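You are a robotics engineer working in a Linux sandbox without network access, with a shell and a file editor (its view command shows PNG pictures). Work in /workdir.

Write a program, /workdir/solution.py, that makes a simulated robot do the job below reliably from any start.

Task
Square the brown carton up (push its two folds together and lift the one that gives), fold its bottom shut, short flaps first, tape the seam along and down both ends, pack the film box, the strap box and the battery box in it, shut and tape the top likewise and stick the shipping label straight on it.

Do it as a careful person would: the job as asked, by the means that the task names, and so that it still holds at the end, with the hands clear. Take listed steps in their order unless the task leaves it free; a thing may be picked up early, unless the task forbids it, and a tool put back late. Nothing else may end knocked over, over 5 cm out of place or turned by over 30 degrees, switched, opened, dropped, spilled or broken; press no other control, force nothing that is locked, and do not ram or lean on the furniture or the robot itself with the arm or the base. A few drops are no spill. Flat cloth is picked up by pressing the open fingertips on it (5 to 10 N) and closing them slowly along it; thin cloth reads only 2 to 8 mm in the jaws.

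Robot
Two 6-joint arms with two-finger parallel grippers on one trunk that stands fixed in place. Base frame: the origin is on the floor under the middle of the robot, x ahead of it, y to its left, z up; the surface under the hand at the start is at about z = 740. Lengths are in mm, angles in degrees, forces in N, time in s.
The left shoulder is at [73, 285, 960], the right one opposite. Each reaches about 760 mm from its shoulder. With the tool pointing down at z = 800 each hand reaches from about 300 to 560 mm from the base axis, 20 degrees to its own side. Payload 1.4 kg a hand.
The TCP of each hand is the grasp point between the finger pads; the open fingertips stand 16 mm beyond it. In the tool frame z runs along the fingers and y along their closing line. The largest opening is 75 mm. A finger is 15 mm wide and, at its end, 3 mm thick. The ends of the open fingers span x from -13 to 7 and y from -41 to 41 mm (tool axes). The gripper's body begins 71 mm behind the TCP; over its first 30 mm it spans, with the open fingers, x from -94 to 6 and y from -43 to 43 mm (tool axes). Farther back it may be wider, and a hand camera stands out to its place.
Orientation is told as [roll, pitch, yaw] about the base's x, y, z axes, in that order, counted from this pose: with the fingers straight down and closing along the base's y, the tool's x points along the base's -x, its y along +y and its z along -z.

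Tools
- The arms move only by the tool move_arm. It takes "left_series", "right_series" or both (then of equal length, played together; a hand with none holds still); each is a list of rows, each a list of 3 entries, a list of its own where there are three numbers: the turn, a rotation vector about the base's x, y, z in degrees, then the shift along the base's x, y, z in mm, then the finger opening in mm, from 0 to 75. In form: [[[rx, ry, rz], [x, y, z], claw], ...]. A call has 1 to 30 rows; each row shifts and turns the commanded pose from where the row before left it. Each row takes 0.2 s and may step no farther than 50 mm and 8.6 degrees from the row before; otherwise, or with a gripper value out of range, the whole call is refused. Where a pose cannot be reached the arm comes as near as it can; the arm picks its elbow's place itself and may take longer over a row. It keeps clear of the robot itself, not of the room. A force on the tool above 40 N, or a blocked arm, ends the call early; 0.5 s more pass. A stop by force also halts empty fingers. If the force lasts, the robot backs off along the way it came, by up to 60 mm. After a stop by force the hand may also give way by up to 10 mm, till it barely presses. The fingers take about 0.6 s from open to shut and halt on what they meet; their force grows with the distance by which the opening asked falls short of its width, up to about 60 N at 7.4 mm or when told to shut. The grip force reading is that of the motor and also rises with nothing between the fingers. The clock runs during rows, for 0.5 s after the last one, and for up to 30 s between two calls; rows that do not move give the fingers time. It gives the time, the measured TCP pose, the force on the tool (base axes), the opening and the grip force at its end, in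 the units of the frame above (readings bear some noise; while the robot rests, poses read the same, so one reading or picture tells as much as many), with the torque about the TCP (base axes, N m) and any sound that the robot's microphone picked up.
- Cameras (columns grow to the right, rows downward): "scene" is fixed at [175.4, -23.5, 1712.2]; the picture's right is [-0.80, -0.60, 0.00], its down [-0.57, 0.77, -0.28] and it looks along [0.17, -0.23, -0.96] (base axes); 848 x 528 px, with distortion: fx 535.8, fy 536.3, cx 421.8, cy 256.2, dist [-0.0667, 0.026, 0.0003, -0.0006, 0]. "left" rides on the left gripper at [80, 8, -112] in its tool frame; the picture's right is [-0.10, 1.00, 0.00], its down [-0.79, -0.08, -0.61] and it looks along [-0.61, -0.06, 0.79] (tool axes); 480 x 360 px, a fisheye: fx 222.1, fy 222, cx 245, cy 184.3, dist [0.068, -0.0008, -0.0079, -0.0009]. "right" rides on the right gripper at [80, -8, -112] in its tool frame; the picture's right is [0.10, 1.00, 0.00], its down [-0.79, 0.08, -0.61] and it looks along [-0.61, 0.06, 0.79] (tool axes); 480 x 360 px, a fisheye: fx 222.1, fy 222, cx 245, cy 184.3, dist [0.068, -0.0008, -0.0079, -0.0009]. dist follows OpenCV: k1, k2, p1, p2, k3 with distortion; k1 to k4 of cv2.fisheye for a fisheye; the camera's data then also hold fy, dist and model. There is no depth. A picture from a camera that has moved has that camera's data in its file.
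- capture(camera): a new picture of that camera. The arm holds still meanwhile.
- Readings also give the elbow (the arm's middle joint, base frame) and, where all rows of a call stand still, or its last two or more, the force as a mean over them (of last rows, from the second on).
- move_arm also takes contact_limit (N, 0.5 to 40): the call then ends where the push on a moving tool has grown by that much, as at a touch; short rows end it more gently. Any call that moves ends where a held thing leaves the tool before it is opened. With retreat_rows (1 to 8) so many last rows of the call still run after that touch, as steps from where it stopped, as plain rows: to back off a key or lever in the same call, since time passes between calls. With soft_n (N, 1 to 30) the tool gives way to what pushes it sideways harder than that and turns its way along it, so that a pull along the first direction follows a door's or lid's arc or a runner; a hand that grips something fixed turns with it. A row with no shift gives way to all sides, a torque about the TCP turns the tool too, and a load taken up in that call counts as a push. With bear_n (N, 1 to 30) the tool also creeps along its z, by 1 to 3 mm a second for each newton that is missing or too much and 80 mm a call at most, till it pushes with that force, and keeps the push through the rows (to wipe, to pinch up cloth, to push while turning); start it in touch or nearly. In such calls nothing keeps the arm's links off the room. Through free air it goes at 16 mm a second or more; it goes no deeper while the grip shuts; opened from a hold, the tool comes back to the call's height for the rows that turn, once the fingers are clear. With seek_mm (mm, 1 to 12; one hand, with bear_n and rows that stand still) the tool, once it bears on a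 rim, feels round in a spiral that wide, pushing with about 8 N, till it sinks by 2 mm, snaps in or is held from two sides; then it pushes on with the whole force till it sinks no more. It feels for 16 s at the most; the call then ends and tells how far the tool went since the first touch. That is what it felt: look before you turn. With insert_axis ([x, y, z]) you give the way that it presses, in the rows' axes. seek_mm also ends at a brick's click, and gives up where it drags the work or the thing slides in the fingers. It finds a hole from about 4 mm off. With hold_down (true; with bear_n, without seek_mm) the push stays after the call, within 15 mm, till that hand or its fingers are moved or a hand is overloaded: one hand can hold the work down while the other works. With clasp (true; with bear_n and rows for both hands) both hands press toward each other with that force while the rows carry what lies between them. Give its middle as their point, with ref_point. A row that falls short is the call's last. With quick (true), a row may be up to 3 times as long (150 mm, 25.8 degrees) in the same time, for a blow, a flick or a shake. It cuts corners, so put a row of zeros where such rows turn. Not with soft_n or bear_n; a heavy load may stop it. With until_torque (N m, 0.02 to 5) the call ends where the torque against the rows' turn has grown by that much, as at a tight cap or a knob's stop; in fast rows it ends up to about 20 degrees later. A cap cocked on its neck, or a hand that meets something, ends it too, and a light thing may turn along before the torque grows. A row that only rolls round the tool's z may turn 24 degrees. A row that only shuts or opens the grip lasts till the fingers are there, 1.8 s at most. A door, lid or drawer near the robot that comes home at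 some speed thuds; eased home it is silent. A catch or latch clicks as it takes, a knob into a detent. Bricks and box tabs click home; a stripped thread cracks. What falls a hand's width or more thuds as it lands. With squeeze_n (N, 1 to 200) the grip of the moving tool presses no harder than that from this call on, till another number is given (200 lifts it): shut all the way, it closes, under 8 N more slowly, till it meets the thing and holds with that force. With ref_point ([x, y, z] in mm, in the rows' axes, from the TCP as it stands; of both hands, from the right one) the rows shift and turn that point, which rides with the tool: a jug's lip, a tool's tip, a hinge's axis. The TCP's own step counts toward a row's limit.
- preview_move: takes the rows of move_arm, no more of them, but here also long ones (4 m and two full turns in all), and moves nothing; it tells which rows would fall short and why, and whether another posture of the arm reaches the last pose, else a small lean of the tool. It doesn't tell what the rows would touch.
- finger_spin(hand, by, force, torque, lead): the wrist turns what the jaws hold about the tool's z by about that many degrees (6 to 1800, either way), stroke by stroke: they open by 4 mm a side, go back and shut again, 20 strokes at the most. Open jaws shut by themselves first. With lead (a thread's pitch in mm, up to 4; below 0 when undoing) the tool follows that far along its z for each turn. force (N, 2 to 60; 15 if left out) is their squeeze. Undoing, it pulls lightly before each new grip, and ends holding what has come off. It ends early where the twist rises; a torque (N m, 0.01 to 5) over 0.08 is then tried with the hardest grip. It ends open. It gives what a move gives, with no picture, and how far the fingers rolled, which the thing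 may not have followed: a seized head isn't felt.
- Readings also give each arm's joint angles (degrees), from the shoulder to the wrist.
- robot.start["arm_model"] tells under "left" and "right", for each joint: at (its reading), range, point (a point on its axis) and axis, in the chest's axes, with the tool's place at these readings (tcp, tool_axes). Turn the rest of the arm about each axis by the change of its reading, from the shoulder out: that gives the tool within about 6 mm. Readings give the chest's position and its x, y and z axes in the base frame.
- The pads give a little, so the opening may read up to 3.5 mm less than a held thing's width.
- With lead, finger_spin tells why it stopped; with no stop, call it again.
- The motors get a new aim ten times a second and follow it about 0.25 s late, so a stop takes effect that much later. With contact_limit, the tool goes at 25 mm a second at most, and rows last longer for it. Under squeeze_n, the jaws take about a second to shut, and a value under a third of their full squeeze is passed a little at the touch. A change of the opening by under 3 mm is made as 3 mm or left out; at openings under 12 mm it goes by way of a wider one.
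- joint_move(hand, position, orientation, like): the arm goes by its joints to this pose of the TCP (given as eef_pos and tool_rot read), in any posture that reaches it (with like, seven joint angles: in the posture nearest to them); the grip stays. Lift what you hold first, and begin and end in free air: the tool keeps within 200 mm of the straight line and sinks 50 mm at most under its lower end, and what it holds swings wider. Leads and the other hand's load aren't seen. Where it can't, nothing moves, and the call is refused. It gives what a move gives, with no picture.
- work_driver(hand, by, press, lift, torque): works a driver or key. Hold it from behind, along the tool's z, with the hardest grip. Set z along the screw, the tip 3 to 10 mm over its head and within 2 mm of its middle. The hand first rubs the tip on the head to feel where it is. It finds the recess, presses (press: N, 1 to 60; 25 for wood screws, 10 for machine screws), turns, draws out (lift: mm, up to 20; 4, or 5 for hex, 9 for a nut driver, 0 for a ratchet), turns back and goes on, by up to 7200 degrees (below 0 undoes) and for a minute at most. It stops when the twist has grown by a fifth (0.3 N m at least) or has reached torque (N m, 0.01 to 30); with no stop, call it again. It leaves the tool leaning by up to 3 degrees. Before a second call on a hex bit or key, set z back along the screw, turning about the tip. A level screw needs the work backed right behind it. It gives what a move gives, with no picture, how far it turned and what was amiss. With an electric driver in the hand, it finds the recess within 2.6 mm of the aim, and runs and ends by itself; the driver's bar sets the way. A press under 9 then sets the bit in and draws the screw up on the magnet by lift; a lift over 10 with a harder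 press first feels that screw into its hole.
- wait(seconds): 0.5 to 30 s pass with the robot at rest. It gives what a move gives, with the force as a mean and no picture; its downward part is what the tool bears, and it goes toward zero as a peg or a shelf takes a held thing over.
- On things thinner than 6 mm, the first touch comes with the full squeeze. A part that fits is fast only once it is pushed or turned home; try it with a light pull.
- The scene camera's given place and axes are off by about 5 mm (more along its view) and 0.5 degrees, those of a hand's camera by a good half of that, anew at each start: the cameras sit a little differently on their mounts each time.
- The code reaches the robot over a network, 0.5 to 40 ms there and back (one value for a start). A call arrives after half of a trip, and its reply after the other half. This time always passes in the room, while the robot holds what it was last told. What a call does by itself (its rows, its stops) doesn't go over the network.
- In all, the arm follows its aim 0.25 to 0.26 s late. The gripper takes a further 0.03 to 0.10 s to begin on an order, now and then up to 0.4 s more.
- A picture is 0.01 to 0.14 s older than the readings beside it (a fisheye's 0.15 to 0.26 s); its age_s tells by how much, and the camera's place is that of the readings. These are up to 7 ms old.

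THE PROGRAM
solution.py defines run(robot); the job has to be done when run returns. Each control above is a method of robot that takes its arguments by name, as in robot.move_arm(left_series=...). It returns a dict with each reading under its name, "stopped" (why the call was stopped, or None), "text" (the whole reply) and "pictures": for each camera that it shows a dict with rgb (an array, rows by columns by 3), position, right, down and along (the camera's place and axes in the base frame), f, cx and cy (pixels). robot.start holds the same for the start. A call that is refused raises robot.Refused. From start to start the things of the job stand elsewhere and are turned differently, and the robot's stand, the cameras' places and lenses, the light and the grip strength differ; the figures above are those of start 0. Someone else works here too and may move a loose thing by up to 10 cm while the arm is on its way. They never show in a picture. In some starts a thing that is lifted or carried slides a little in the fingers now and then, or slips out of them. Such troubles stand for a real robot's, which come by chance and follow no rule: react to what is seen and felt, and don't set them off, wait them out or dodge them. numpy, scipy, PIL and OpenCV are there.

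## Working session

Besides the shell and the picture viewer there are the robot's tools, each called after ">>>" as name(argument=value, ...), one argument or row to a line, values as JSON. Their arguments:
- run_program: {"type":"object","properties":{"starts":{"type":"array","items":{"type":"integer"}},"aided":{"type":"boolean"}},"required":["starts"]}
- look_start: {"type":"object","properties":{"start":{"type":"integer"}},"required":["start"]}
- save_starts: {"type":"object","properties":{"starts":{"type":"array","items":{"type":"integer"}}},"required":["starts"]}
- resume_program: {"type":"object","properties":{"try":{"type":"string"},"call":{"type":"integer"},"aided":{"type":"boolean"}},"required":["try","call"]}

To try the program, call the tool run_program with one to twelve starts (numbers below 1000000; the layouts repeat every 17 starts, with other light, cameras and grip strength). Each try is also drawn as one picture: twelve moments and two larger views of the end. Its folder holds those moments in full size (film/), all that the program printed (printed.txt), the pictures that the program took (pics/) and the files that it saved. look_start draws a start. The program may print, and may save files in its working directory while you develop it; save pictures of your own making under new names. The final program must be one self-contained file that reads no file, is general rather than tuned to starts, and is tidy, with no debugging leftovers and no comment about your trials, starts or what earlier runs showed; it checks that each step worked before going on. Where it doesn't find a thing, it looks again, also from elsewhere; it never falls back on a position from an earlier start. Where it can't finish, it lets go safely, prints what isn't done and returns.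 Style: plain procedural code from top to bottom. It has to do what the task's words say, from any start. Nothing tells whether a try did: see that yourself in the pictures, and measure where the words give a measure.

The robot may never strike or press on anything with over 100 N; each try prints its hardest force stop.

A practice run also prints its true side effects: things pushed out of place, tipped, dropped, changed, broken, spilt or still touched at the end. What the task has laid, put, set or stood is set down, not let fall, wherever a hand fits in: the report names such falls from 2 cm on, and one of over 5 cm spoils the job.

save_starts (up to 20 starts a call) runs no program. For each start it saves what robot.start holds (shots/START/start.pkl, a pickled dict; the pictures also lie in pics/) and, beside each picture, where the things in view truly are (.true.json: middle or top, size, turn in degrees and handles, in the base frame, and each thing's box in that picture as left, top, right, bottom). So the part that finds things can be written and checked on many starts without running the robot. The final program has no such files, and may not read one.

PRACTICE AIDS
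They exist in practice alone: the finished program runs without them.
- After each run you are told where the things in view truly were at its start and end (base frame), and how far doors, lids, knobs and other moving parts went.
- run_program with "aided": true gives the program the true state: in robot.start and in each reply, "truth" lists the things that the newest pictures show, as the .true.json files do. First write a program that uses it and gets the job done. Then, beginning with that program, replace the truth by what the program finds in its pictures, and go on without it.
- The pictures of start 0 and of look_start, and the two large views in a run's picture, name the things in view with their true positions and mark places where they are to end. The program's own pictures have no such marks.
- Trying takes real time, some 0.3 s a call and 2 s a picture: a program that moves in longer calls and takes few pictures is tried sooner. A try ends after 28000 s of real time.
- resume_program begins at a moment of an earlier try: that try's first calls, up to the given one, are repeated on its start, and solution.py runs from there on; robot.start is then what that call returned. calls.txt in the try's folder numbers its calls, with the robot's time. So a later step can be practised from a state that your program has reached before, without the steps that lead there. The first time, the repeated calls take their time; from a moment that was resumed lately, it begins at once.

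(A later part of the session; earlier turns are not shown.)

```bash
cd /workdir/w; sed -n 1,420p job.py
```

```text
from see import *  # DEV
from dbg import *  # DEV


# ------------------------------------------------------------------ looking round
GLANCES = {'left': [((330, -30, 910), (0, -40, -120)), ((390, 90, 980), (30, -10, -40)),
                    ((430, 170, 900), (-30, -50, 0)), ((420, 230, 920), (-50, 30, 30)),
                    ((350, -240, 950), (-40, 30, 30))],
           'right': [((480, -360, 900), (-50, -40, 110)), ((320, -190, 930), (-10, 20, 110)),
                     ((400, -450, 940), (-10, 0, 20)), ((380, -290, 920), (50, 30, -70)),
                     ((410, 20, 980), (20, -20, -60))]}


def outward(h, heading, radius, z, lean):
    """A hand at this heading and radius from its arm's base, its fingers leaning outward."""
    return eased(h, at(vec(60, 300 * SIDE[h], z) + Rz(heading) @ vec(radius, 0, 0), rpy(0, -lean, heading)))


def parking(h, eye):
    """The heading and radius at which an arm hides least of the work from the scene camera."""
    work = np.vstack([block(range(300, 601, 50), range(-650, 301, 50), (760,)),
                      block(range(300, 551, 25), range(-425, -49, 25), (745, 950))])
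    rays = (work - eye) / np.linalg.norm(work - eye, axis=1, keepdims=True)

    def hidden(way):
        P = np.vstack([links(h, ik(h, *way[:2])[0])[0][1:5], way[0]])
        balls = np.vstack([np.linspace(a, b, 6) for a, b in zip(P, P[1:])]) - eye
        return np.sum(np.linalg.norm(np.cross(rays[:, None], balls), axis=2).min(1) < 85)

    headings = SIDE[h] * vec(100, 80, 120, 60, 40, 20, 0, -20, -40)
    return min(product(headings, (260, 190)), key=lambda p: hidden(outward(h, *p, 1070, 25)))


def park(*hands):
    ways = {h: outward(h, *S.parking[h], 1070, 25) for h in hands or HANDS}
    ways = {h: way for h, way in ways.items() if np.linalg.norm(S.aim[h][0] - way[0]) > 1}
    if ways:
        travel(**ways)
        for h in ways: np.linalg.norm(lag(h)) > 12 and print('PARKLAG', h, I(lag(h)))  # DEV


def glance(h):
    move(rest=2, **{h: S.aim[h]})
    return take(h)


def views(*spots):
    """The scene camera's picture, then one from a hand over each of the spots."""
    park()
    yield take('scene')
    for h, spot in spots:
        travel(**{h: outward(h, azimuth(h, spot), 230, 1070, 18)})
        pic = glance(h)
        park(h)
        yield pic


def without(pic, name):
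    """The picture with a thing blanked out, if its place is known."""
    if name not in S.things:
        return pic
    mask = np.zeros(pic['tones'].shape[:2])
    for solid in chain(*[solids for colour, solids in SHAPES[name][S.lies[name]]]):
        cv2.fillConvexPoly(mask, cv2.convexHull(project(pic, frame_of(S.things[name])(solid)).astype(np.int32)), 1)
    return dict(pic, tones=np.where(cv2.dilate(mask, np.ones((11, 11)))[..., None], np.float32(9), pic['tones']))


def spot(pic, name, lie, near, reach, turn):
    """Locates a loose thing. The label is hidden from the search for the box that has its colour."""
    return locate(without(pic, 'label') if name == 'strap box' else pic, SHAPES[name][lie], near, reach, turn)


def find(*names):
    """Looks for loose things all over the table, and notes where and how they lie."""
    best = dict.fromkeys(names, 0.38)
    spots = [('left', (480, 100)), ('right', (460, -560)), ('right', (480, -100)), ('left', (480, 400))]
    for pic in views(*(spots[1:2] + spots if names == ('tape gun',) else spots)):
        for name in [name for name in names if best[name] < 0.64]:
            turn = 90 if name in BOXES else 180
            fits = {lie: spot(pic, name, lie, vec(480, -150, 0), 550, turn) for lie in SHAPES[name]}
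            lie, (place, quality) = max(fits.items(), key=lambda f: f[1][1])
            if place[0] < S.edge or name in BOXES and np.hypot(*(place - S.things.get(name, place))[:2]) > 250:
                quality -= 0.2
            versus(name, place, quality, pic, lie * (lie != 'face up'))  # DEV
            contradicts = best[name] > 0.38 and lie != S.lies[name]
            if quality > best[name] + 0.15 * contradicts:
                best[name], S.things[name], S.lies[name] = quality, place, lie
        if min(best.values()) >= 0.64:
            return
    for name in names:
        check(best[name] > 0.38, 'the %s is nowhere to be seen' % name)


def still_there(h, name):
    """Looks at a thing from the hand that is about to take it, or else from afar, and notes where it is now.
    It is still there if it is where it was expected, or where the last such look showed it."""
    expected, way, pic = S.things[name], S.aim[h], glance(h)
    place, quality = spot(pic, name, S.lies[name], expected, 120, 36)
    versus(name, place, quality, pic)  # DEV
    if quality > 0.35:
        S.things[name] = place
    else:
        find(name)
        travel(**{h: way})
    known, S.glanced[name] = (expected, S.glanced.get(name, expected)), S.things[name]
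    return any((abs(S.things[name] - p) < (15, 15, 10)).all() for p in known)


def bare(pic):
    """The part of the carton's outline in which the picture shows bare table."""
    z, radius = extent(S.shape)
    view = plan_view(pic, vec(*S.carton[:2], z), radius * 1.5 + 70, 2)
    return coloured(view['tones'], 'table')[paint(view, S.shape, S.carton) > 0].mean()


def see_carton(shapes):
    """Finds the carton again, and tells the key of the shape that suits it best.
    If another shape suits nearly as well in another place, a second view decides."""
    pics = (without(pic, 'tape gun') for pic in views(('right', S.carton), ('left', S.carton)))
    fits, scene = [(0.45, None, None)], next(pics)
    for pic in chain([scene], pics):
        for reach, turn in ((40, 12), (220, 48)):
            if fits[0][0] < 0.74:
                fits += [(*locate(pic, shape, S.carton, reach, turn)[::-1], key) for key, shape in shapes.items()]
                fits.sort(key=lambda f: -f[0])
        if fits[0][2] is not None: versus('carton', fits[0][1], fits[0][0], pic, fits[0][2], shapes)  # DEV
        if fits[0][0] > 0.7:
            break
    quality, place, key = fits[0]
    check(key is not None, 'the carton is not to be seen as it should be')
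    rivals = [f for f in fits if f[2] is not None and f[0] > quality - 0.08]
    if any(f[2] != key and np.hypot(*(f[1] - place)[:2]) > 15 for f in rivals):
        pic = next(pics, scene)
        print('   rivals', [(f[2], round(f[0], 2), round(fit(pic, shapes[f[2]], f[1], ())[1], 2)) for f in rivals])  # DEV
        quality, place, key = max(rivals, key=lambda f: f[0] + fit(pic, shapes[f[2]], f[1], ())[1])
    S.carton, S.shape = place, shapes[key]
    S.bare = bare(scene)
    return key


def see_standing():
    see_carton({'standing': standing_carton(S.hinge, **S.flaps)})


def approach(**ways):
    """Brings hands close to the carton, and makes sure that it is still in its place."""
    travel(**ways)
    more = bare(without(take('scene'), 'tape gun')) - S.bare
    if more > 0.015: print('   bare', round(S.bare, 3), round(more, 3))  # DEV
    check(more < 0.04, 'the carton has moved')


def packed():
    return not any(name in S.things for name in BOXES)


def holds(h, low, high):
    return low < width(h) < high


def lag(h):
    """How far the fingertips are from where they are meant to be."""
    return fingertips(h) - S.aim[h][0] - 16 * S.aim[h][1][:, 2]


def survey():
    """Calibrates arms and cameras on the flat carton and the table's edges."""
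    S.parking = {h: parking(h, np.array(S.robot.start['pictures']['scene']['position'])) for h in HANDS}
    S.errors = {name: np.zeros(len(spread)) for name, spread in SPREAD.items()}
    for _ in range(2):
        see_carton({0: FLAT_CARTON})
    pics, before = [take('scene')], S.carton
    S.height = 940
    for h, ways in GLANCES.items():
        for p, angles in ways:
            travel(**{h: at(p, rpy(*angles), claw=0)})
            pics.append(glance(h))
        park(h)
    S.height = 1010
    see_carton({0: FLAT_CARTON})
    check(abs(S.carton - before).max() < 3, 'the carton has moved')
    marks, disagreement = calibrate(pics, np.r_[before, table_edges(pics[0])])
    print('calibration', marks, disagreement)  # DEV
    S.carton, S.edge = marks[:3], marks[3]
    for h in HANDS:
        S.aim[h] = (*pose(h), np.zeros(6), None)
    check(disagreement < 1, 'the cameras do not agree')


def find_things():
    find('label', 'tape gun', *BOXES)
    S.gun_home = S.things['tape gun']


# ------------------------------------------------------------------ keeping clear
# The low and the high corner of each thing's outline, and its height.
BOUNDS = {name: (-size[:2] / 2, size[:2] / 2, size[2]) for name, (colour, size) in BOXES.items()}
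BOUNDS.update({'tape gun': ((-152, -60), (150, 62), 56), 'label': ((-57, -60), (85, 60), 75),
               'carton': ((-HALF_WIDTH, -HALF_LENGTH), (HALF_WIDTH, HALF_LENGTH), 181)})


def hand_balls(claw):
    """Balls (x, y, z, radius) that cover a hand, in its tool axes."""
    finger = (-3, 8, 6), (-15, -25, 10), (-35, -55, 18)
    fingers = [(x, s * (claw / 2 + 2), z, r) for x, z, r in finger for s in (1, -1)]
    body = [(x, y, -88, 18) for x in (-78, -44, -10) for y in (-27, 27)] + [(-44, 0, -130, 40), (-44, 0, -166, 45)]
    return np.array(fingers + body + [(40, 0, -122, 8), (80, 0, -112, 20)])


def room(points, radii=0, handled='carton'):
    """The least distance of these balls from the things on the table, but for the one that is handled."""
    least = 200
    for name, place in dict(S.things, carton=S.carton).items():
        if name != handled:
            low, high, height = BOUNDS[name]
            local = (points - vec(*place[:2], TABLE)) @ Rz(place[2])
            beyond = local - np.clip(local, (*low, 0), (*high, height))
            least = min(least, (np.linalg.norm(beyond, axis=1) - radii).min())
    return least


def off_trunk(way):
    """By how many mm a hand keeps clear of the robot's trunk."""
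    balls = hand_balls(0)
    x, y, z = (way[0] + balls[:, :3] @ way[1].T).T
    return np.max([x - balls[:, 3] - 172, abs(y) - 330, z - 1000], axis=0).min()


def leeway(h, way, handled='carton'):
    """How freely a hand takes up a waypoint: mm from things, or the like from the ends of its joints."""
    q, degrees = ik(h, *way[:2])
    balls = hand_balls(75 if way[3] is None else way[3])
    points = np.vstack([way[0] + balls[:, :3] @ way[1].T, links(h, q)[0][3]])
    return min(room(points, np.r_[balls[:, 3], 48], handled), 2 * degrees + 6, off_trunk(way))


# ------------------------------------------------------------------ squaring the carton up
def backstop(place, push=0, down=0, up=0):
    """The shut left fingers on the table, as a stop for the fold that stays down."""
    Z = Rz(place[2])
    way = tip(frame_of(place, TABLE)(-15, 120 + up / 5, 1 + up), Z @ rpy(-26, -15), Z @ vec(0, -push, -down), 0)
    return eased('left', way, place[2])


def lifter(place, angle, push=0, out=0, up=0):
    """The shut right fingers against the fold that gives, when the side walls are at that angle."""
    Z, dip, lead = Rz(place[2]), angle * 0.6, np.interp(angle, (2, 10, 60, 75), (-2, 6, 6, 1))
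    p = frame_of(place, TABLE)(-15, -109 - 150 * cos(angle) - out, 150 * sin(angle) + lead + up)
    R = Z @ rpy(np.interp(angle, (30, 75), (7, -5)), -15 - angle / 10)
    return eased('right', tip(p, R, Z @ vec(0, cos(dip), -sin(dip)) * push, 0), place[2])


def astride(place, angle, roll, up, across=0, claw=50):
    """The open right fingers astride the upper right fold."""
    R = Rz(place[2]) @ rpy(roll, -15)
    drop = claw * R[2, 1]
    y = -110 - 150 * cos(angle) + min(drop * cos(angle) / sin(angle), 10) + across
    p = frame_of(place, TABLE)(-15, y, 8 + 150 * sin(angle) - drop + up)
    return eased('right', tip(p, R, claw=claw, side=-claw / 2), place[2])


def squaring_place():
    """Where the flat carton lies clear of the other things, with both hands reaching its folds."""
    outline = np.vstack([block((-126, 126), np.linspace(-260, 110, 12), (0,)),
                         block(np.linspace(-126, 126, 9), (-260, 110), (0,))])

    def merit(place):
        W = frame_of(place, TABLE)
        ways = [('left', backstop(place)), ('right', lifter(place, 2, out=20)),
                ('right', by_flap(W(-51, 0, 156), place[2], 35))]
        free = min(room(W(outline)) - 25, *[leeway(h, way) for h, way in ways], 12)
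        return free - abs(place[1] + 150) / 40 - abs(place[2]) / 8

    x = np.clip(S.edge + 270, 420, 445)
    return max((vec(x, y, yaw) for y in range(-100, -330, -10) for yaw in range(-20, 21, 5)), key=merit)


def slide_flat_carton(goal):
    """Presses the open right fingertips on the flat carton and draws it to the goal."""
    a, b = [frame_of(place, 750)(np.clip(310 - S.carton[0], 0, 40), -75, 0) for place in (S.carton, goal)]
    turn = goal[2] - S.carton[2]
    start = eased('right', tip(a, rpy(0, -8, azimuth('right', a) - turn / 2), claw=75))[1]
    drag = unit(b - a + 1e-3) * 4
    approach(right=eased('right', tip(a + 50 * UP, start, claw=75)))
    move(speed=12, rest=2, right=[tip(a, start), tip(a, start, -9 * UP)])
    move(speed=15, turn=3, rest=2, right=[tip(a, start, drag - 9 * UP), tip(b, Rz(turn) @ start, drag - 9 * UP)])
    show('right')  # DEV
    move(speed=15, right=tip(b + 50 * UP, Rz(turn) @ start))
    S.carton = goal


def raise_fold(place):
    """Pushes the two folds together and lifts the one that gives. If the whole carton tilts instead, pushes harder."""
    approach(left=backstop(place, up=55), right=lifter(place, 2, out=22, up=55))
    move(speed=12, left=backstop(place, up=14), right=lifter(place, 2, out=20, up=14))
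    move(speed=3, rest=2, left=backstop(place), right=lifter(place, 2, out=20))
    show()  # DEV
    for hardest in (26, 30, 33):
        for angle, push in ((2, 5), (2, hardest), (10, hardest), (20, 16), (30, 12), (45, 8), (55, 7)):
            with suppress(Trouble):
                move(speed=6, turn=3, rest=1,
                     left=backstop(place, 0.7 * push, 3 + push / 5), right=lifter(place, angle, push))
            if angle in (10, 55): show()  # DEV
        if (fingertips('right') - S.aim['right'][0]) @ Rz(place[2])[:, 1] > -15:
            move(speed=6, turn=3, rest=3, left=backstop(place, 3, 4), right=lifter(place, 75, 5))
            move(speed=12, right=[lifter(place, 55), lifter(place, 35), lifter(place, 25, out=30, up=10)])
            return
        move(speed=8, rest=1, right=[lifter(place, 25, 8), lifter(place, 2, 5)])
    raise Trouble('the fold does not give')


def fold_over(place):
    """Folds the tube far over the other way and holds it there, so that it springs back to square."""
    W, Z = frame_of(place, TABLE), Rz(place[2])
    move(speed=20, right=[shifted('right', 70 * UP), astride(place, 25, 35, 75, -22, 72)])
    move(speed=12, rest=1, right=astride(place, 25, 35, 0, -22, 72))
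    stages = (30, 35, 3, 0), (45, 35, 8, 10), (60, 32, 12, 15), (75, 30, 12, 15), (90, 30, 3, 15), (102, 28, -10, 10)
    move(speed=10, rest=1, right=[astride(place, *stage) for stage in stages])
    move(speed=15, left=[eased('left', tip(W(-30, 200, 110), Z @ rpy(-40, -15))),
                         eased('left', tip(W(-80, 330, 170), Z @ rpy(-20, -15)))])
    stages = (115, 25, -12, 5), (130, 20, -12), (135, 15, -20)
    move(speed=8, rest=1, right=[astride(place, *stage) for stage in stages])
    wait(25)
    show('right'); shot('135')  # DEV
    stages = (130, 15, 5), (115, 15, 10, -5), (100, 15, 15, -10), (80, 25, 25, -25), (70, 25, 70, -45)
    move(speed=10, right=[astride(place, *stage) for stage in stages])


def square_up():
    shapes = {0: FLAT_CARTON, **{angle: lying_carton(angle) for angle in (20, 35, 50, 70, 80, 85, 90, 95, 100)}}
    goal, S.angle = squaring_place(), see_carton(shapes)
    print('squaring place', goal)  # DEV
    for _ in range(3):
        if S.angle == 0 and (abs(S.carton - goal) > (15, 12, 6)).any():
            slide_flat_carton(goal)
            S.angle = see_carton(shapes)
    if S.angle == 0:
        raise_fold(S.carton)
    elif S.angle < 80:
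        approach(left=backstop(S.carton, up=55), right=astride(S.carton, 25, 35, 75, -22, 72))
        move(speed=5, rest=1, left=[backstop(S.carton), backstop(S.carton, 3, 4)])
    if S.angle < 80:
        fold_over(S.carton)
        S.angle = see_carton(shapes)
    check(S.angle >= 80, 'it does not stay open')


def by_flap(hinge, yaw, slope, bend=None, claw=None):
    """The right hand on the long flap that has this hinge; at slope 90 it comes from above."""
    Q = Rz(yaw) @ Ry(slope)
    p = hinge - Rz(yaw) @ Ry(slope if bend is None else bend) @ vec(54, 0, 0)
    return at(p, frame(Q @ Rz(20)[:, 0], y=Q @ UP), claw=claw)


def stand_up():
    """Lifts the tube by its near upper flap and stands it on its far end."""
    S.hinge, S.flaps = BOTTOM_UP, dict(far=0, near=0, short=0)
    shapes = {'lying': lying_carton(S.angle), 'standing': standing_carton(S.hinge)}
    if see_carton(shapes) == 'standing':
        return
    find(*BOXES)
    S.work = goal = work_place()
    yaw = S.carton[2]
    print('work place', goal)  # DEV
    hinge = frame_of(S.carton, TABLE)(-51, -75 * cos(S.angle), 6 + 150 * sin(S.angle))
    way = by_flap(hinge, yaw, 35, 0, 75)
    approach(right=at(way[0] - 60 * way[1][:, 2] + 20 * UP, way[1], claw=75))
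    move(speed=15, rest=1, right=way)
    for claw, bend, up in ((40, 5, 0), (24, 15, 4), (14, 25, 6), (0, 35, 8)):
        with suppress(Trouble):
            move(rest=1, right=by_flap(hinge + up * UP, yaw, 35, bend, claw))
    grip(right=0)
    show('right')  # DEV
    check(holds('right', 1, 10), 'the flap is not in the fingers')

    def tilted(angle, up):
        foot = vec(goal[0] - HALF_WIDTH, goal[1], TABLE + up)
        return eased('right', by_flap(foot + Ry(angle) @ vec(TABLE - BOTTOM_UP, 0, 156), 0, 80), 0)

    S.height = 1070
    move(speed=15, turn=4, rest=2, right=[by_flap(hinge + 70 * UP, yaw, 55), tilted(68, 25)])
    S.carton = goal
    move(speed=10, rest=2, right=[tilted(69, -4), tilted(78, -4), tilted(88, -4)])
    show('right'); shot('stand')  # DEV
    grip(right=40)
    move(right=eased('right', shifted('right', -60 * S.aim['right'][1][:, 2])))
    check(see_carton(shapes) == 'standing', 'it has fallen back')


# ------------------------------------------------------------------ folding the flaps
def at_short_flap(h, place, inward, up, lean, claw=75, push=(0, 0)):
    """The inner of the open fingers at a short flap, the outer one outside its wall. It pushes inward and down."""
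    p = frame_of(place, S.hinge - 4)(-10, SIDE[h] * (110 - inward), up)
    force, inner = -Rz(place[2]) @ vec(0, SIDE[h] * push[0], push[1]), -SIDE[h] * (claw / 2 + 2)
    ways = [eased(h, tip(p, rpy(-SIDE[h] * (lean + more), -20, place[2]), force, claw, inner), place[2])
            for more in (0, 5, 10, 15)]
    return next((way for way in ways if margin(h, way) > 4), ways[-1])


def fold_short_flaps():
    """Folds both in at once, and squeezes them toward their walls so far that they spring back to level.
    A flap that a packed box stops early is held for longer, so that it springs back less."""
    def both(*stages, hands=HANDS):
        return together(*[{h: at_short_flap(h, S.carton, *stage) for h in hands} for stage in stages])

    def arc(angle, lean):
        return 54 * sin(angle), 54 * cos(angle), lean, 75, (1 + angle / 30) * vec(cos(angle), sin(angle))

    see_standing()
    approach(**{h: at_short_flap(h, S.carton, -30, 100, 25) for h in HANDS})
    move(speed=15, **both((-25, 55, 25)))
    move(speed=10, **both((-5, 54, 25), arc(20, 25), arc(45, 25), arc(70, 20), arc(95, 15), (40, -35, 12, 75, (0, 2))))
    show(); shot('arc')  # DEV
    move(speed=8, rest=2, options=dict(squeeze_n=16), **both((35, -38, 10, 50, (0, 2)), (20, -36, 8, 20, (0, 2))))
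    wait(6)
    show(); shot('short')  # DEV
    astride_walls = lag('left')[1] - lag('right')[1] < 18
    squeezed = all(holds(h, 10, 46 if packed() else 27) and lag(h)[2] < 20 for h in HANDS)
    stopped = [h for h in HANDS if packed() and width(h) > 28]
    for hands in ([h for h in HANDS if h not in stopped], stopped):
```

```bash
cd /workdir/w; sed -n 420,850p job.py
```

```text
    for hands in ([h for h in HANDS if h not in stopped], stopped):
        if hands is stopped and stopped:
            wait(30)
            show(); shot('held')  # DEV
        if hands:
            stages = (35, -30, 12, 60), (38, 10, 15), (20, 50, 20), (-10, 110, 25)
            move(speed=15, options=dict(squeeze_n=200), **both(*stages, hands=hands))
    check(astride_walls and squeezed, 'they do not go down far enough')
    S.flaps['short'] = 90


def at_long_flap(place, side, angle, out=0, down=0, claw=None):
    """The left hand at the left corner of the far (side 1) or near long flap, folded in by that angle."""
    Q = Rz(place[2]) @ Ry(-side * angle)
    R = Q @ frame((0, -cos(8), -sin(8)), x=(0, sin(8), -cos(8)))
    corner = frame_of(place, S.hinge)(side * 77, 0, 0) + Q @ vec(0, 100, 58)
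    return at(corner - out * R[:, 2], R, push=-down * UP, claw=claw)


def fold_long_flap(flap, side):
    """Takes a long flap by its corner and rolls it down. It springs back by less than half the way."""
    see_standing()
    approach(left=at_long_flap(S.carton, side, S.flaps[flap], 60, claw=60))
    move(speed=15, rest=1, left=at_long_flap(S.carton, side, S.flaps[flap]))
    grip(3, left=0)
    check(holds('left', 1, 7), 'it is not in the fingers')
    for angle in (35, 55, 68, 80):
        if angle > S.flaps[flap] and np.linalg.norm(lag('left')) < 14:
            move(speed=15, turn=5, left=at_long_flap(S.carton, side, angle, down=2 + angle / 25))
            S.flaps[flap] = 0.57 * angle
    show('left'); shot('down')  # DEV
    folded = np.linalg.norm(lag('left')) < 14
    if folded:
        wait(6)
    move(speed=15, turn=5, left=at_long_flap(S.carton, side, S.flaps[flap] + 4, down=1))
    grip(2, left=25)
    move(speed=20, left=at_long_flap(S.carton, side, S.flaps[flap] + 4, 60))
    if not folded and flap == 'far':
        fold_short_flaps()
    check(folded, 'it jams on the short flaps')


# ------------------------------------------------------------------ taping
GUN_LEAN = 15


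def gun_point(along, left):
    """A point of the gun, in the axes of the hand that holds it."""
    return vec((along + 60) * cos(GUN_LEAN), -(left + 17), (along + 60) * sin(GUN_LEAN))


def at_handle(place, up=0, claw=None):
    """The right hand on the handle of the lying gun, in the grip for taping."""
    u = Rz(place[2])[:, 0]
    return at(frame_of(place, HANDLE + up)(-60, -17, 0), frame(u * sin(GUN_LEAN) - UP * cos(GUN_LEAN), x=u), claw=claw)


def over_gun(place, claw=None):
    p, R = at_handle(place, 120)[:2]
    inward = Rz(azimuth('right', p)) @ vec(-10, 0, 0)
    ways = [at(p + k * inward, R, claw=claw) for k in range(5)]
    return next((way for way in ways if margin('right', way) > 4), ways[-1])


def gun_reach(place):
    return min(margin('right', at_handle(place, up)) for up in (0, 70))


def swivelled(place):
    """The gun's place once the closing jaws have turned it about its handle as far as the wrist needs."""
    handle = frame_of(place)(-60, -17, 0)
    places = [vec(*(handle - Rz(yaw) @ vec(-60, -17, 0))[:2], yaw) for yaw in place[2] + np.arange(16)]
    return next((p for p in places if gun_reach(p) > 1.5), max(places, key=gun_reach))


def handy(place):
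    """The nearest place toward the right arm's base at which the gun is in easy reach."""
    places = [place - Rz(azimuth('right', place)) @ vec(inward, 0, 0) for inward in range(0, 140, 10)]
    return next((p for p in places if gun_reach(swivelled(p)) > 1.5 and np.hypot(*(p[:2] - (60, -300))) < 570), place)


def tip_gun_over():
    """Takes a gun that stands on its edge by its handle, and tips it until it comes to lie flat."""
    def ways(turn, lean, roll):
        side = np.sign(roll)
        edge, stages = vec(0, -24 * side, 0), ((roll, 0, 80), (roll, 0, 0), (45 * side, 30, 0), (50 * side, 50, 0))
        return [at(frame_of(place, TABLE + up)(edge + Rx(tipped * side) @ (handle - edge)),
                   Rz(place[2]) @ Rx(rolled) @ Ry(-lean) @ rpy(0, 0, turn)) for rolled, tipped, up in stages]

    def merit(how):
        lying = frame_of(place, TABLE + 25)(20, -80 * np.sign(how[2]), 0)
        free = min(room(lying[None], 50, 'tape gun'), lying[0] - S.edge, 15)
        reach = min(leeway('right', way, 'tape gun') for way in ways(*how))
        return min(free, reach) - abs(how[1]) / 10 - abs(how[2]) / 20

    place, corners = S.things['tape gun'], SHAPES['tape gun'][S.lies['tape gun']][1][1][0]
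    handle = 0.3 * corners[:4].mean(0) + 0.7 * corners[4:].mean(0) - TABLE * UP
    how = max(product((0, 180), (-15, 0, 20, 40), (-45, -25, -10, 10, 25, 45)), key=merit)
    print('tip gun', how, round(merit(how)))  # DEV
    check(merit(how) > -20, 'the tape gun is out of reach')
    above, down, *tipping = ways(*how)
    travel(right=at(*above[:2], claw=75))
    move(speed=15, rest=1, right=down)
    grip(4, right=0)
    show('right'); rel('edge')  # DEV
    move(speed=10, turn=4, rest=2, right=tipping)
    show('right'); rel('tipped')  # DEV
    grip(4, right=75)
    move(speed=15, right=eased('right', shifted('right', 30 * UP - 70 * S.aim['right'][1][:, 2])))


def draw_gun_nearer():
    """Draws the shut fingers across the handle of a gun that lies far off, toward the arm's base."""
    def way(outside, z):
        p = frame_of(place, z)(-80, outside * np.copysign(1, sin(azimuth('right', place) - place[2])), 0)
        return eased('right', tip(p, rpy(0, 0, azimuth('right', p)), claw=0))

    place = S.things['tape gun']
    check(leeway('right', way(60, 757), 'tape gun') > -5, 'the tape gun is out of reach')
    travel(right=way(60, 757))
    move(speed=8, rest=3, right=way(-70, 757))
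    move(right=way(-70, 900))


def across_handle(place, turn, along, left, z, lean=0, claw=None):
    """The right hand across the gun's handle, leaning along it as far as its reach asks."""
    R = Rz(place[2]) @ Ry(-lean) @ rpy(0, 0, turn)
    outward = place[2] + 180 * (cos(place[2] - azimuth('right', place)) < 0)
    return eased('right', at(frame_of(place, z)(along, left, 0), R, claw=claw), outward)


def fetch_gun_back(goal):
    """Lifts a gun that has fallen, lets it swing down in loose fingers, and lays it face up near the goal."""
    def taking(turn, up=0, claw=None):
        return across_handle(S.things['tape gun'], turn, -92, 17 if face_down else -17, 763 + up, claw=claw)

    def laying(turn, more):
        stages = (20, 1000, 55), (20, 945, 55), (-35, 900, 45), (-75, 835, 25), (-92, HANDLE, 5), (-92, 880, 5)
        return [across_handle(goal + (0, -2 * more, more), turn + 180 * face_down, along, -17, z, lean)
                for along, z, lean in stages]

    def merit(how):
        ways = taking(how[0]), taking(how[0], 110), *laying(*how)
        return min(*[leeway('right', way, 'tape gun') for way in ways], 12) - how[1] / 20

    face_down = S.lies['tape gun'] == 'face down'
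    turn, more = max(((turn, more) for turn in (0, 180) for more in range(0, 50, 10)), key=merit)
    print('fetch gun', face_down, turn, more, round(merit((turn, more))))  # DEV
    if merit((turn, more)) < -10:
        return draw_gun_nearer()
    travel(right=taking(turn, 110, 75))
    check(still_there('right', 'tape gun'), 'the tape gun has moved')
    move(speed=15, rest=1, right=taking(turn))
    move(rest=7, options=dict(squeeze_n=18), right=taking(turn, claw=0))
    check(holds('right', 18, 30), 'the tape gun is not in the fingers')
    S.load['right'] = (5, vec(0, 0, 100))
    yaws = S.things['tape gun'][2] + turn, goal[2] + more + turn + 180 * face_down
    hanging = [at((285, -510, 998), rpy(0, 0, yaw)) for yaw in yaws]
    move(speed=12, turn=4, swing=True, rest=2, right=[taking(turn, 110), hanging[0]])
    rel('hang')  # DEV
    move(rest=5, options=dict(squeeze_n=200), right=hanging[0])
    move(speed=15, turn=5, swing=True, right=[hanging[1], laying(turn, more)[0]])
    rel('over')  # DEV
    S.load['right'] = None
    move(speed=10, turn=4, rest=1, right=laying(turn, more)[1:-1])
    rel('laid')  # DEV
    grip(3, right=60)
    move(speed=20, right=laying(turn, more)[-1])


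def over_handle(place, up=0, claw=None):
    """The right hand on the gun's handle the other way round than for taping, which reaches farther."""
    return eased('right', at(frame_of(place, HANDLE + up)(-50, -17, 0), rpy(0, -5, place[2]), claw=claw), place[2])


def slide_gun(goal):
    travel(right=over_handle(S.things['tape gun'], 110, 75))
    check(still_there('right', 'tape gun'), 'the tape gun has moved')
    place = S.things['tape gun']
    move(speed=15, rest=1, right=over_handle(place))
    grip(4, right=0)
    move(speed=10, turn=3, rest=2, right=[over_handle(place, 10), over_handle(goal, 10), over_handle(goal)])
    grip(3, right=60)
    move(speed=20, right=over_handle(goal, 120))


def shift_gun(goal):
    """Brings the gun to lie face up at the goal, wherever and however it lies now."""
    for _ in range(5):
        find('tape gun')
        place, lie = S.things['tape gun'], S.lies['tape gun']
        off = abs(place - goal) if lie == 'face up' else np.full(3, np.inf)
        S.gun_astray = (off > (20, 20, 10)).any()
        if not S.gun_astray:
            return
        if (off < (160, 160, 55)).all() and margin('right', over_handle(place)) > -1:
            slide_gun(goal)
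        elif lie in ('face up', 'face down'):
            fetch_gun_back(goal)
        else:
            tip_gun_over()
    raise Trouble('the tape gun does not lie as it should')


def hub_breadth():
    """How many pixels broad the right camera sees the red hub of the gun in its hand."""
    tones = glance('right')['tones'][:100]
    return (tones[..., 0] + tones[..., 1] / 2 > 0.68).sum(1).max()


def carry_gun(*ways, speed=30):
    move(speed=speed, swing=True, right=list(ways))
    breadth = hub_breadth()
    if abs(breadth - S.hub) > 3: print('   hub', S.hub, breadth)  # DEV
    check(abs(breadth - S.hub) < 0.055 * S.hub, 'the tape gun has slid in the fingers')


def take_gun():
    before = S.things['tape gun']
    travel(right=over_gun(swivelled(before), 75))
    if not still_there('right', 'tape gun'):
        S.gun_home, S.gun_astray = S.gun_home + S.things['tape gun'] - before, True
        raise Trouble('the tape gun has been moved')
    place = S.things['tape gun'] = swivelled(S.things['tape gun'])
    move(speed=15, rest=1, right=[at_handle(place, 50), at_handle(place)])
    grip(4, right=0)
    grip(3, right=0)
    show('right')  # DEV
    S.gun_astray = True
    check(holds('right', 18, 27), 'the tape gun is not in the fingers')
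    S.hub, S.load['right'] = hub_breadth(), (5, gun_point(18, -3))


def put_gun_down():
    place = S.things['tape gun']
    check(holds('right', 18, 27), 'the tape gun has slipped out')
    move(swing=True, right=over_gun(place))
    move(speed=15, rest=1, right=[at_handle(place, 60), at_handle(place, 12)])
    S.load['right'] = None
    move(speed=8, rest=1, right=at_handle(place))
    grip(3, right=60)
    move(speed=20, right=[at_handle(place, 60), over_gun(place)])


def at_roller(place, y, up, slope, push=0, down=0):
    """The gun's roller on the line of the seam; at slope 90 its handle points straight up."""
    t = Rz(place[2])[:, 1]
    u, v = -cos(slope) * t - sin(slope) * UP, cos(slope) * UP - sin(slope) * t
    R = frame(u * sin(GUN_LEAN) - np.cross(u, v) * cos(GUN_LEAN), x=u)
    return at(frame_of(place, S.hinge + 2)(0, y, up), R, gun_point(138, -48), push * t - down * UP)


def on_ridge(place, up, down=0, claw=75):
    """The open left fingers astride the long flaps."""
    way = tip(frame_of(place, S.hinge + 2)(0, 75, up), rpy(0, -46, place[2] - 78), -down * UP, claw)
    return eased('left', way, place[2] - 78)


def brace(place, push=0, out=0, up=0):
    """The shut left fingers against the left wall, where they take up the roller's push."""
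    p = frame_of(place, S.hinge - 18)(0, HALF_LENGTH + out, up)
    return tip(p, rpy(0, -60, place[2] - 90), Rz(place[2]) @ vec(0, -push, 0), 0)


def roller_place():
    """Where the roller is, in the carton's axes and from the middle of the seam."""
    p, R = pose('right')
    return (p + R @ gun_point(138, -48) - frame_of(S.carton, S.hinge + 2)(0, 0, 0)) @ Rz(S.carton[2])


def unwound():
    """How often the tape has been heard coming off its roll."""
    return ' '.join(S.heard).count('rip')


def snapped():
    return 'snap' in ' '.join(S.heard)


def roll(*stages, braced=False):
    """Takes the roller through these stages. If braced, the left hand pushes back as hard as the roller pushes."""
    ways = dict(right=[at_roller(S.carton, *stage) for stage in stages])
    if braced:
        ways['left'] = [brace(S.carton, stage[3]) for stage in stages]
    move(speed=8, rest=1, **ways)
    print(' roller', I(roller_place()), I(S.reply['right_wrist_force']), width('right'), unwound(), 'left', I(lag('left')), round(np.linalg.norm(S.sent['right'][0] - read_pose('right')[0])))  # DEV


def roll_along_seam():
    """Rolls the tape on past the middle of the seam, and pulls it off against the blade."""
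    check(roller_place()[2] > 0, 'the roller has missed the top')
    before = unwound()
    roll((35, 12.5, 90, 1, 6))
    shot('taped')  # DEV
    check(unwound() > before + 1, 'the tape does not stick on the seam')
    check(not snapped(), 'the tape has torn')
    stages = (35, 14, 118, 0, 3), (20, 60, 120), (-150, 110, 105)
    move(speed=12, right=[at_roller(S.carton, *stage) for stage in stages])
    print('heard', S.heard)  # DEV
    check(snapped(), 'the tape has not been cut off')


def tack_seam():
    """While the left hand holds the long flaps down, joins them with a first strip."""
    place, S.heard = S.carton, []
    approach(left=on_ridge(place, 75))
    weight = 62 / softness('left', on_ridge(place, 6), UP)
    move(speed=8, rest=2, left=[on_ridge(place, *stage) for stage in ((50,), (25, 5, 70), (6, weight, 62))])
    show('left'); shot('hold')  # DEV
    carry_gun(at_roller(place, -150, 110, 105))
    move(speed=15, right=at_roller(place, -90, 30, 90))
    roll((-90, 12, 90, 0, 3), (-90, 12, 90, 0, 6.5))
    roll_along_seam()
    move(speed=12, left=[on_ridge(place, 8, 2, 62), on_ridge(place, 75)])


def lay_strip():
    """While the left hand backs the carton, tapes up its right end and on along the seam."""
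    place, S.heard = S.carton, []
    approach(left=brace(place, 0, 30, 70))
    carry_gun(at_roller(place, -190, 60, 100))
    move(speed=15, left=brace(place, 0, 20), right=at_roller(place, -150, -40, 108))
    roll(*[(-126, -43, 108, push) for push in (0, 2, 3.5, 5, 6)], braced=True)
    roll((-126, -30, 106, 6, -1))
    z = -30 - roller_place()[2]
    roll((-126, z - 8, 104, 6, -1))
    check(unwound(), 'the tape does not stick on the wall')
    y = roller_place()[1]
    roll((y, z - 6, 102, 1, -1), (y + 1, z + 18, 97, 1, -1), (y + 7, z + 20, 95, 1, -1), braced=True)
    y += 7 + np.clip(y + 24 - roller_place()[1], -8, 20)
    roll((y, z + 20, 92, 1, -1), (y, 12, 90, 1, 3), (y, 12, 90, 1, 6.5))
    roll_along_seam()
    move(speed=15, left=[brace(place, 0, 20), brace(place, 0, 30, 70)])


def tape_end():
    """Tapes the carton's right end and that half of its seam, and puts the gun back."""
    if S.gun_astray:
        shift_gun(handy(S.gun_home))
    see_standing()
    take_gun()
    try:
        carry_gun(at_handle(S.things['tape gun'], 60), over_gun(S.things['tape gun']), speed=15)
        if S.flaps['near'] < 90:
            tack_seam()
        lay_strip()
    except Trouble:
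        if np.linalg.norm(roller_place()) < 200:
            away = [at_roller(S.carton, roller_place()[1] - 15, 60, 105), at_roller(S.carton, -150, 110, 105)]
            move(speed=12, left=shifted('left', 0), right=away)
        raise
    finally:
        put_gun_down()
    S.flaps.update(far=90, near=90)
    S.gun_astray = False


def pushers(place, half, lever, out=0, up=0):
    """A shut hand on the carton's far side and one on its near side, set to turn it clockwise."""
    Z, middle = Rz(place[2]), vec(*place[:2], S.hinge - 33 + up)
    arm = Z @ vec(half + out, -lever, 0)
    ways = [eased('left', tip(middle - arm, rpy(0, -52, place[2] / 9 - 66 - k) @ Rz(k - 45 - place[2] / 2), claw=0))
            for k in range(0, 25, 2)]
    return dict(left=next((way for way in ways if off_trunk(way) > 15), ways[-1]),
                right=eased('right', at(middle + arm, Z @ DOWN, (7, 0, 16), claw=0)))


def turn_quarter(done, half, lever):
    """Turns the carton on by a quarter, from a yaw of about -done."""
    goal = S.work - (0, 0, done + 90)
    see_standing()
    if S.carton[2] - goal[2] > 35:
        start = S.carton + (0, 0, done)
        end = vec(*np.clip(goal, start - 25, start + 25)[:2], -90)
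        approach(**pushers(start, half, lever, 25, 70))
        S.carton = (start + end) / 2 - (0, 0, done)
        way = [pushers(place, half, lever) for place in np.linspace(start, end, 7)]
        move(speed=12, rest=1, **together(pushers(start, half, lever, 25), *way))
        show(); shot('spun')  # DEV
        move(speed=15, **together(pushers(end, half, lever, 25), pushers(end, half, lever, 25, 80)))
        S.carton = end - (0, 0, done)
        see_standing()
    check(S.carton[2] - goal[2] < 35, 'it has not turned')
    stand_at(goal)
    S.carton = S.carton + (0, 0, 2 * done)


# ------------------------------------------------------------------ moving it and turning it over
def clasp(h, middle, yaw, pitch, dip, half, push=0):
    """The shut fingers against the wall on their side, half a carton's breadth from its middle."""
    outside = Rz(yaw) @ vec(0, SIDE[h], 0)
    R = Rz(yaw) @ Ry(pitch) @ frame(vec(0, -SIDE[h] * cos(dip), -sin(dip)), x=(-1, 0, 0))
    return tip(middle + (half + 2) * outside, R, -push * outside, 0)


def carry_clasped(path, half, push):
    """Both hands clasp the carton and go through a row of middles, yaws and tilts."""
    def freedom(h, pitch, dip):
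        return min(leeway(h, clasp(h, middle, yaw, pitch + tilt, dip, half + 10)) for middle, yaw, tilt in path)

    def both(middle, yaw, tilt, out=0, push=0):
        return {h: clasp(h, middle, yaw, pitch + tilt, dip, half + out, push) for h, (pitch, dip) in holding.items()}

    postures = [(pitch, dip) for pitch in range(-90, 30, 5) for dip in (35, 45, 55)]
    holding = {h: max(postures, key=lambda posture: freedom(h, *posture)) for h in HANDS}
    push = min(push, *[66 / softness(h, way, vec(0, 1, 0)) for h, way in both(*path[0]).items()])
    print('clasp', holding, I([freedom(h, *holding[h]) for h in HANDS]), round(push, 1))  # DEV
    (middle, yaw, tilt), (end, last_yaw, last_tilt) = path[0], path[-1]
    approach(**both(middle + 60 * UP, yaw, last_tilt / 6, 45))
    move(speed=15, **both(*path[0], 25))
    move(speed=8, rest=2, **together(both(*path[0]), both(*path[0], 0, push)))
    pivot(path[0])  # DEV
    move(speed=10, turn=4, rest=4, **together(*[both(*stage, 0, push) for stage in path[1:-1]]))
    pivot(path[-2])  # DEV
    move(speed=8, rest=1, **both(*path[-1], 0, push))
    pivot(path[-1]); shot('carried')  # DEV
    move(speed=8, rest=1, **together(both(*path[-1], 0, 2), both(*path[-1], 25)))
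    move(speed=20, **both(end + 50 * UP, last_yaw, last_tilt * 2 / 3, 60))


def astray(goal):
    return (abs(S.carton - goal) > (24, 24, 10)).any()


def slide_to(goal, z):
    """Slides the carton to a goal at which it stands lengthwise or crosswise, holding it at height z."""
    path = [(vec(x, y, z), yaw - goal[2], 0) for x, y, yaw in np.linspace(S.carton, goal, 4)]
    carry_clasped(path, HALF_WIDTH if goal[2] % 180 else HALF_LENGTH, 8.5)
    S.carton = goal
```

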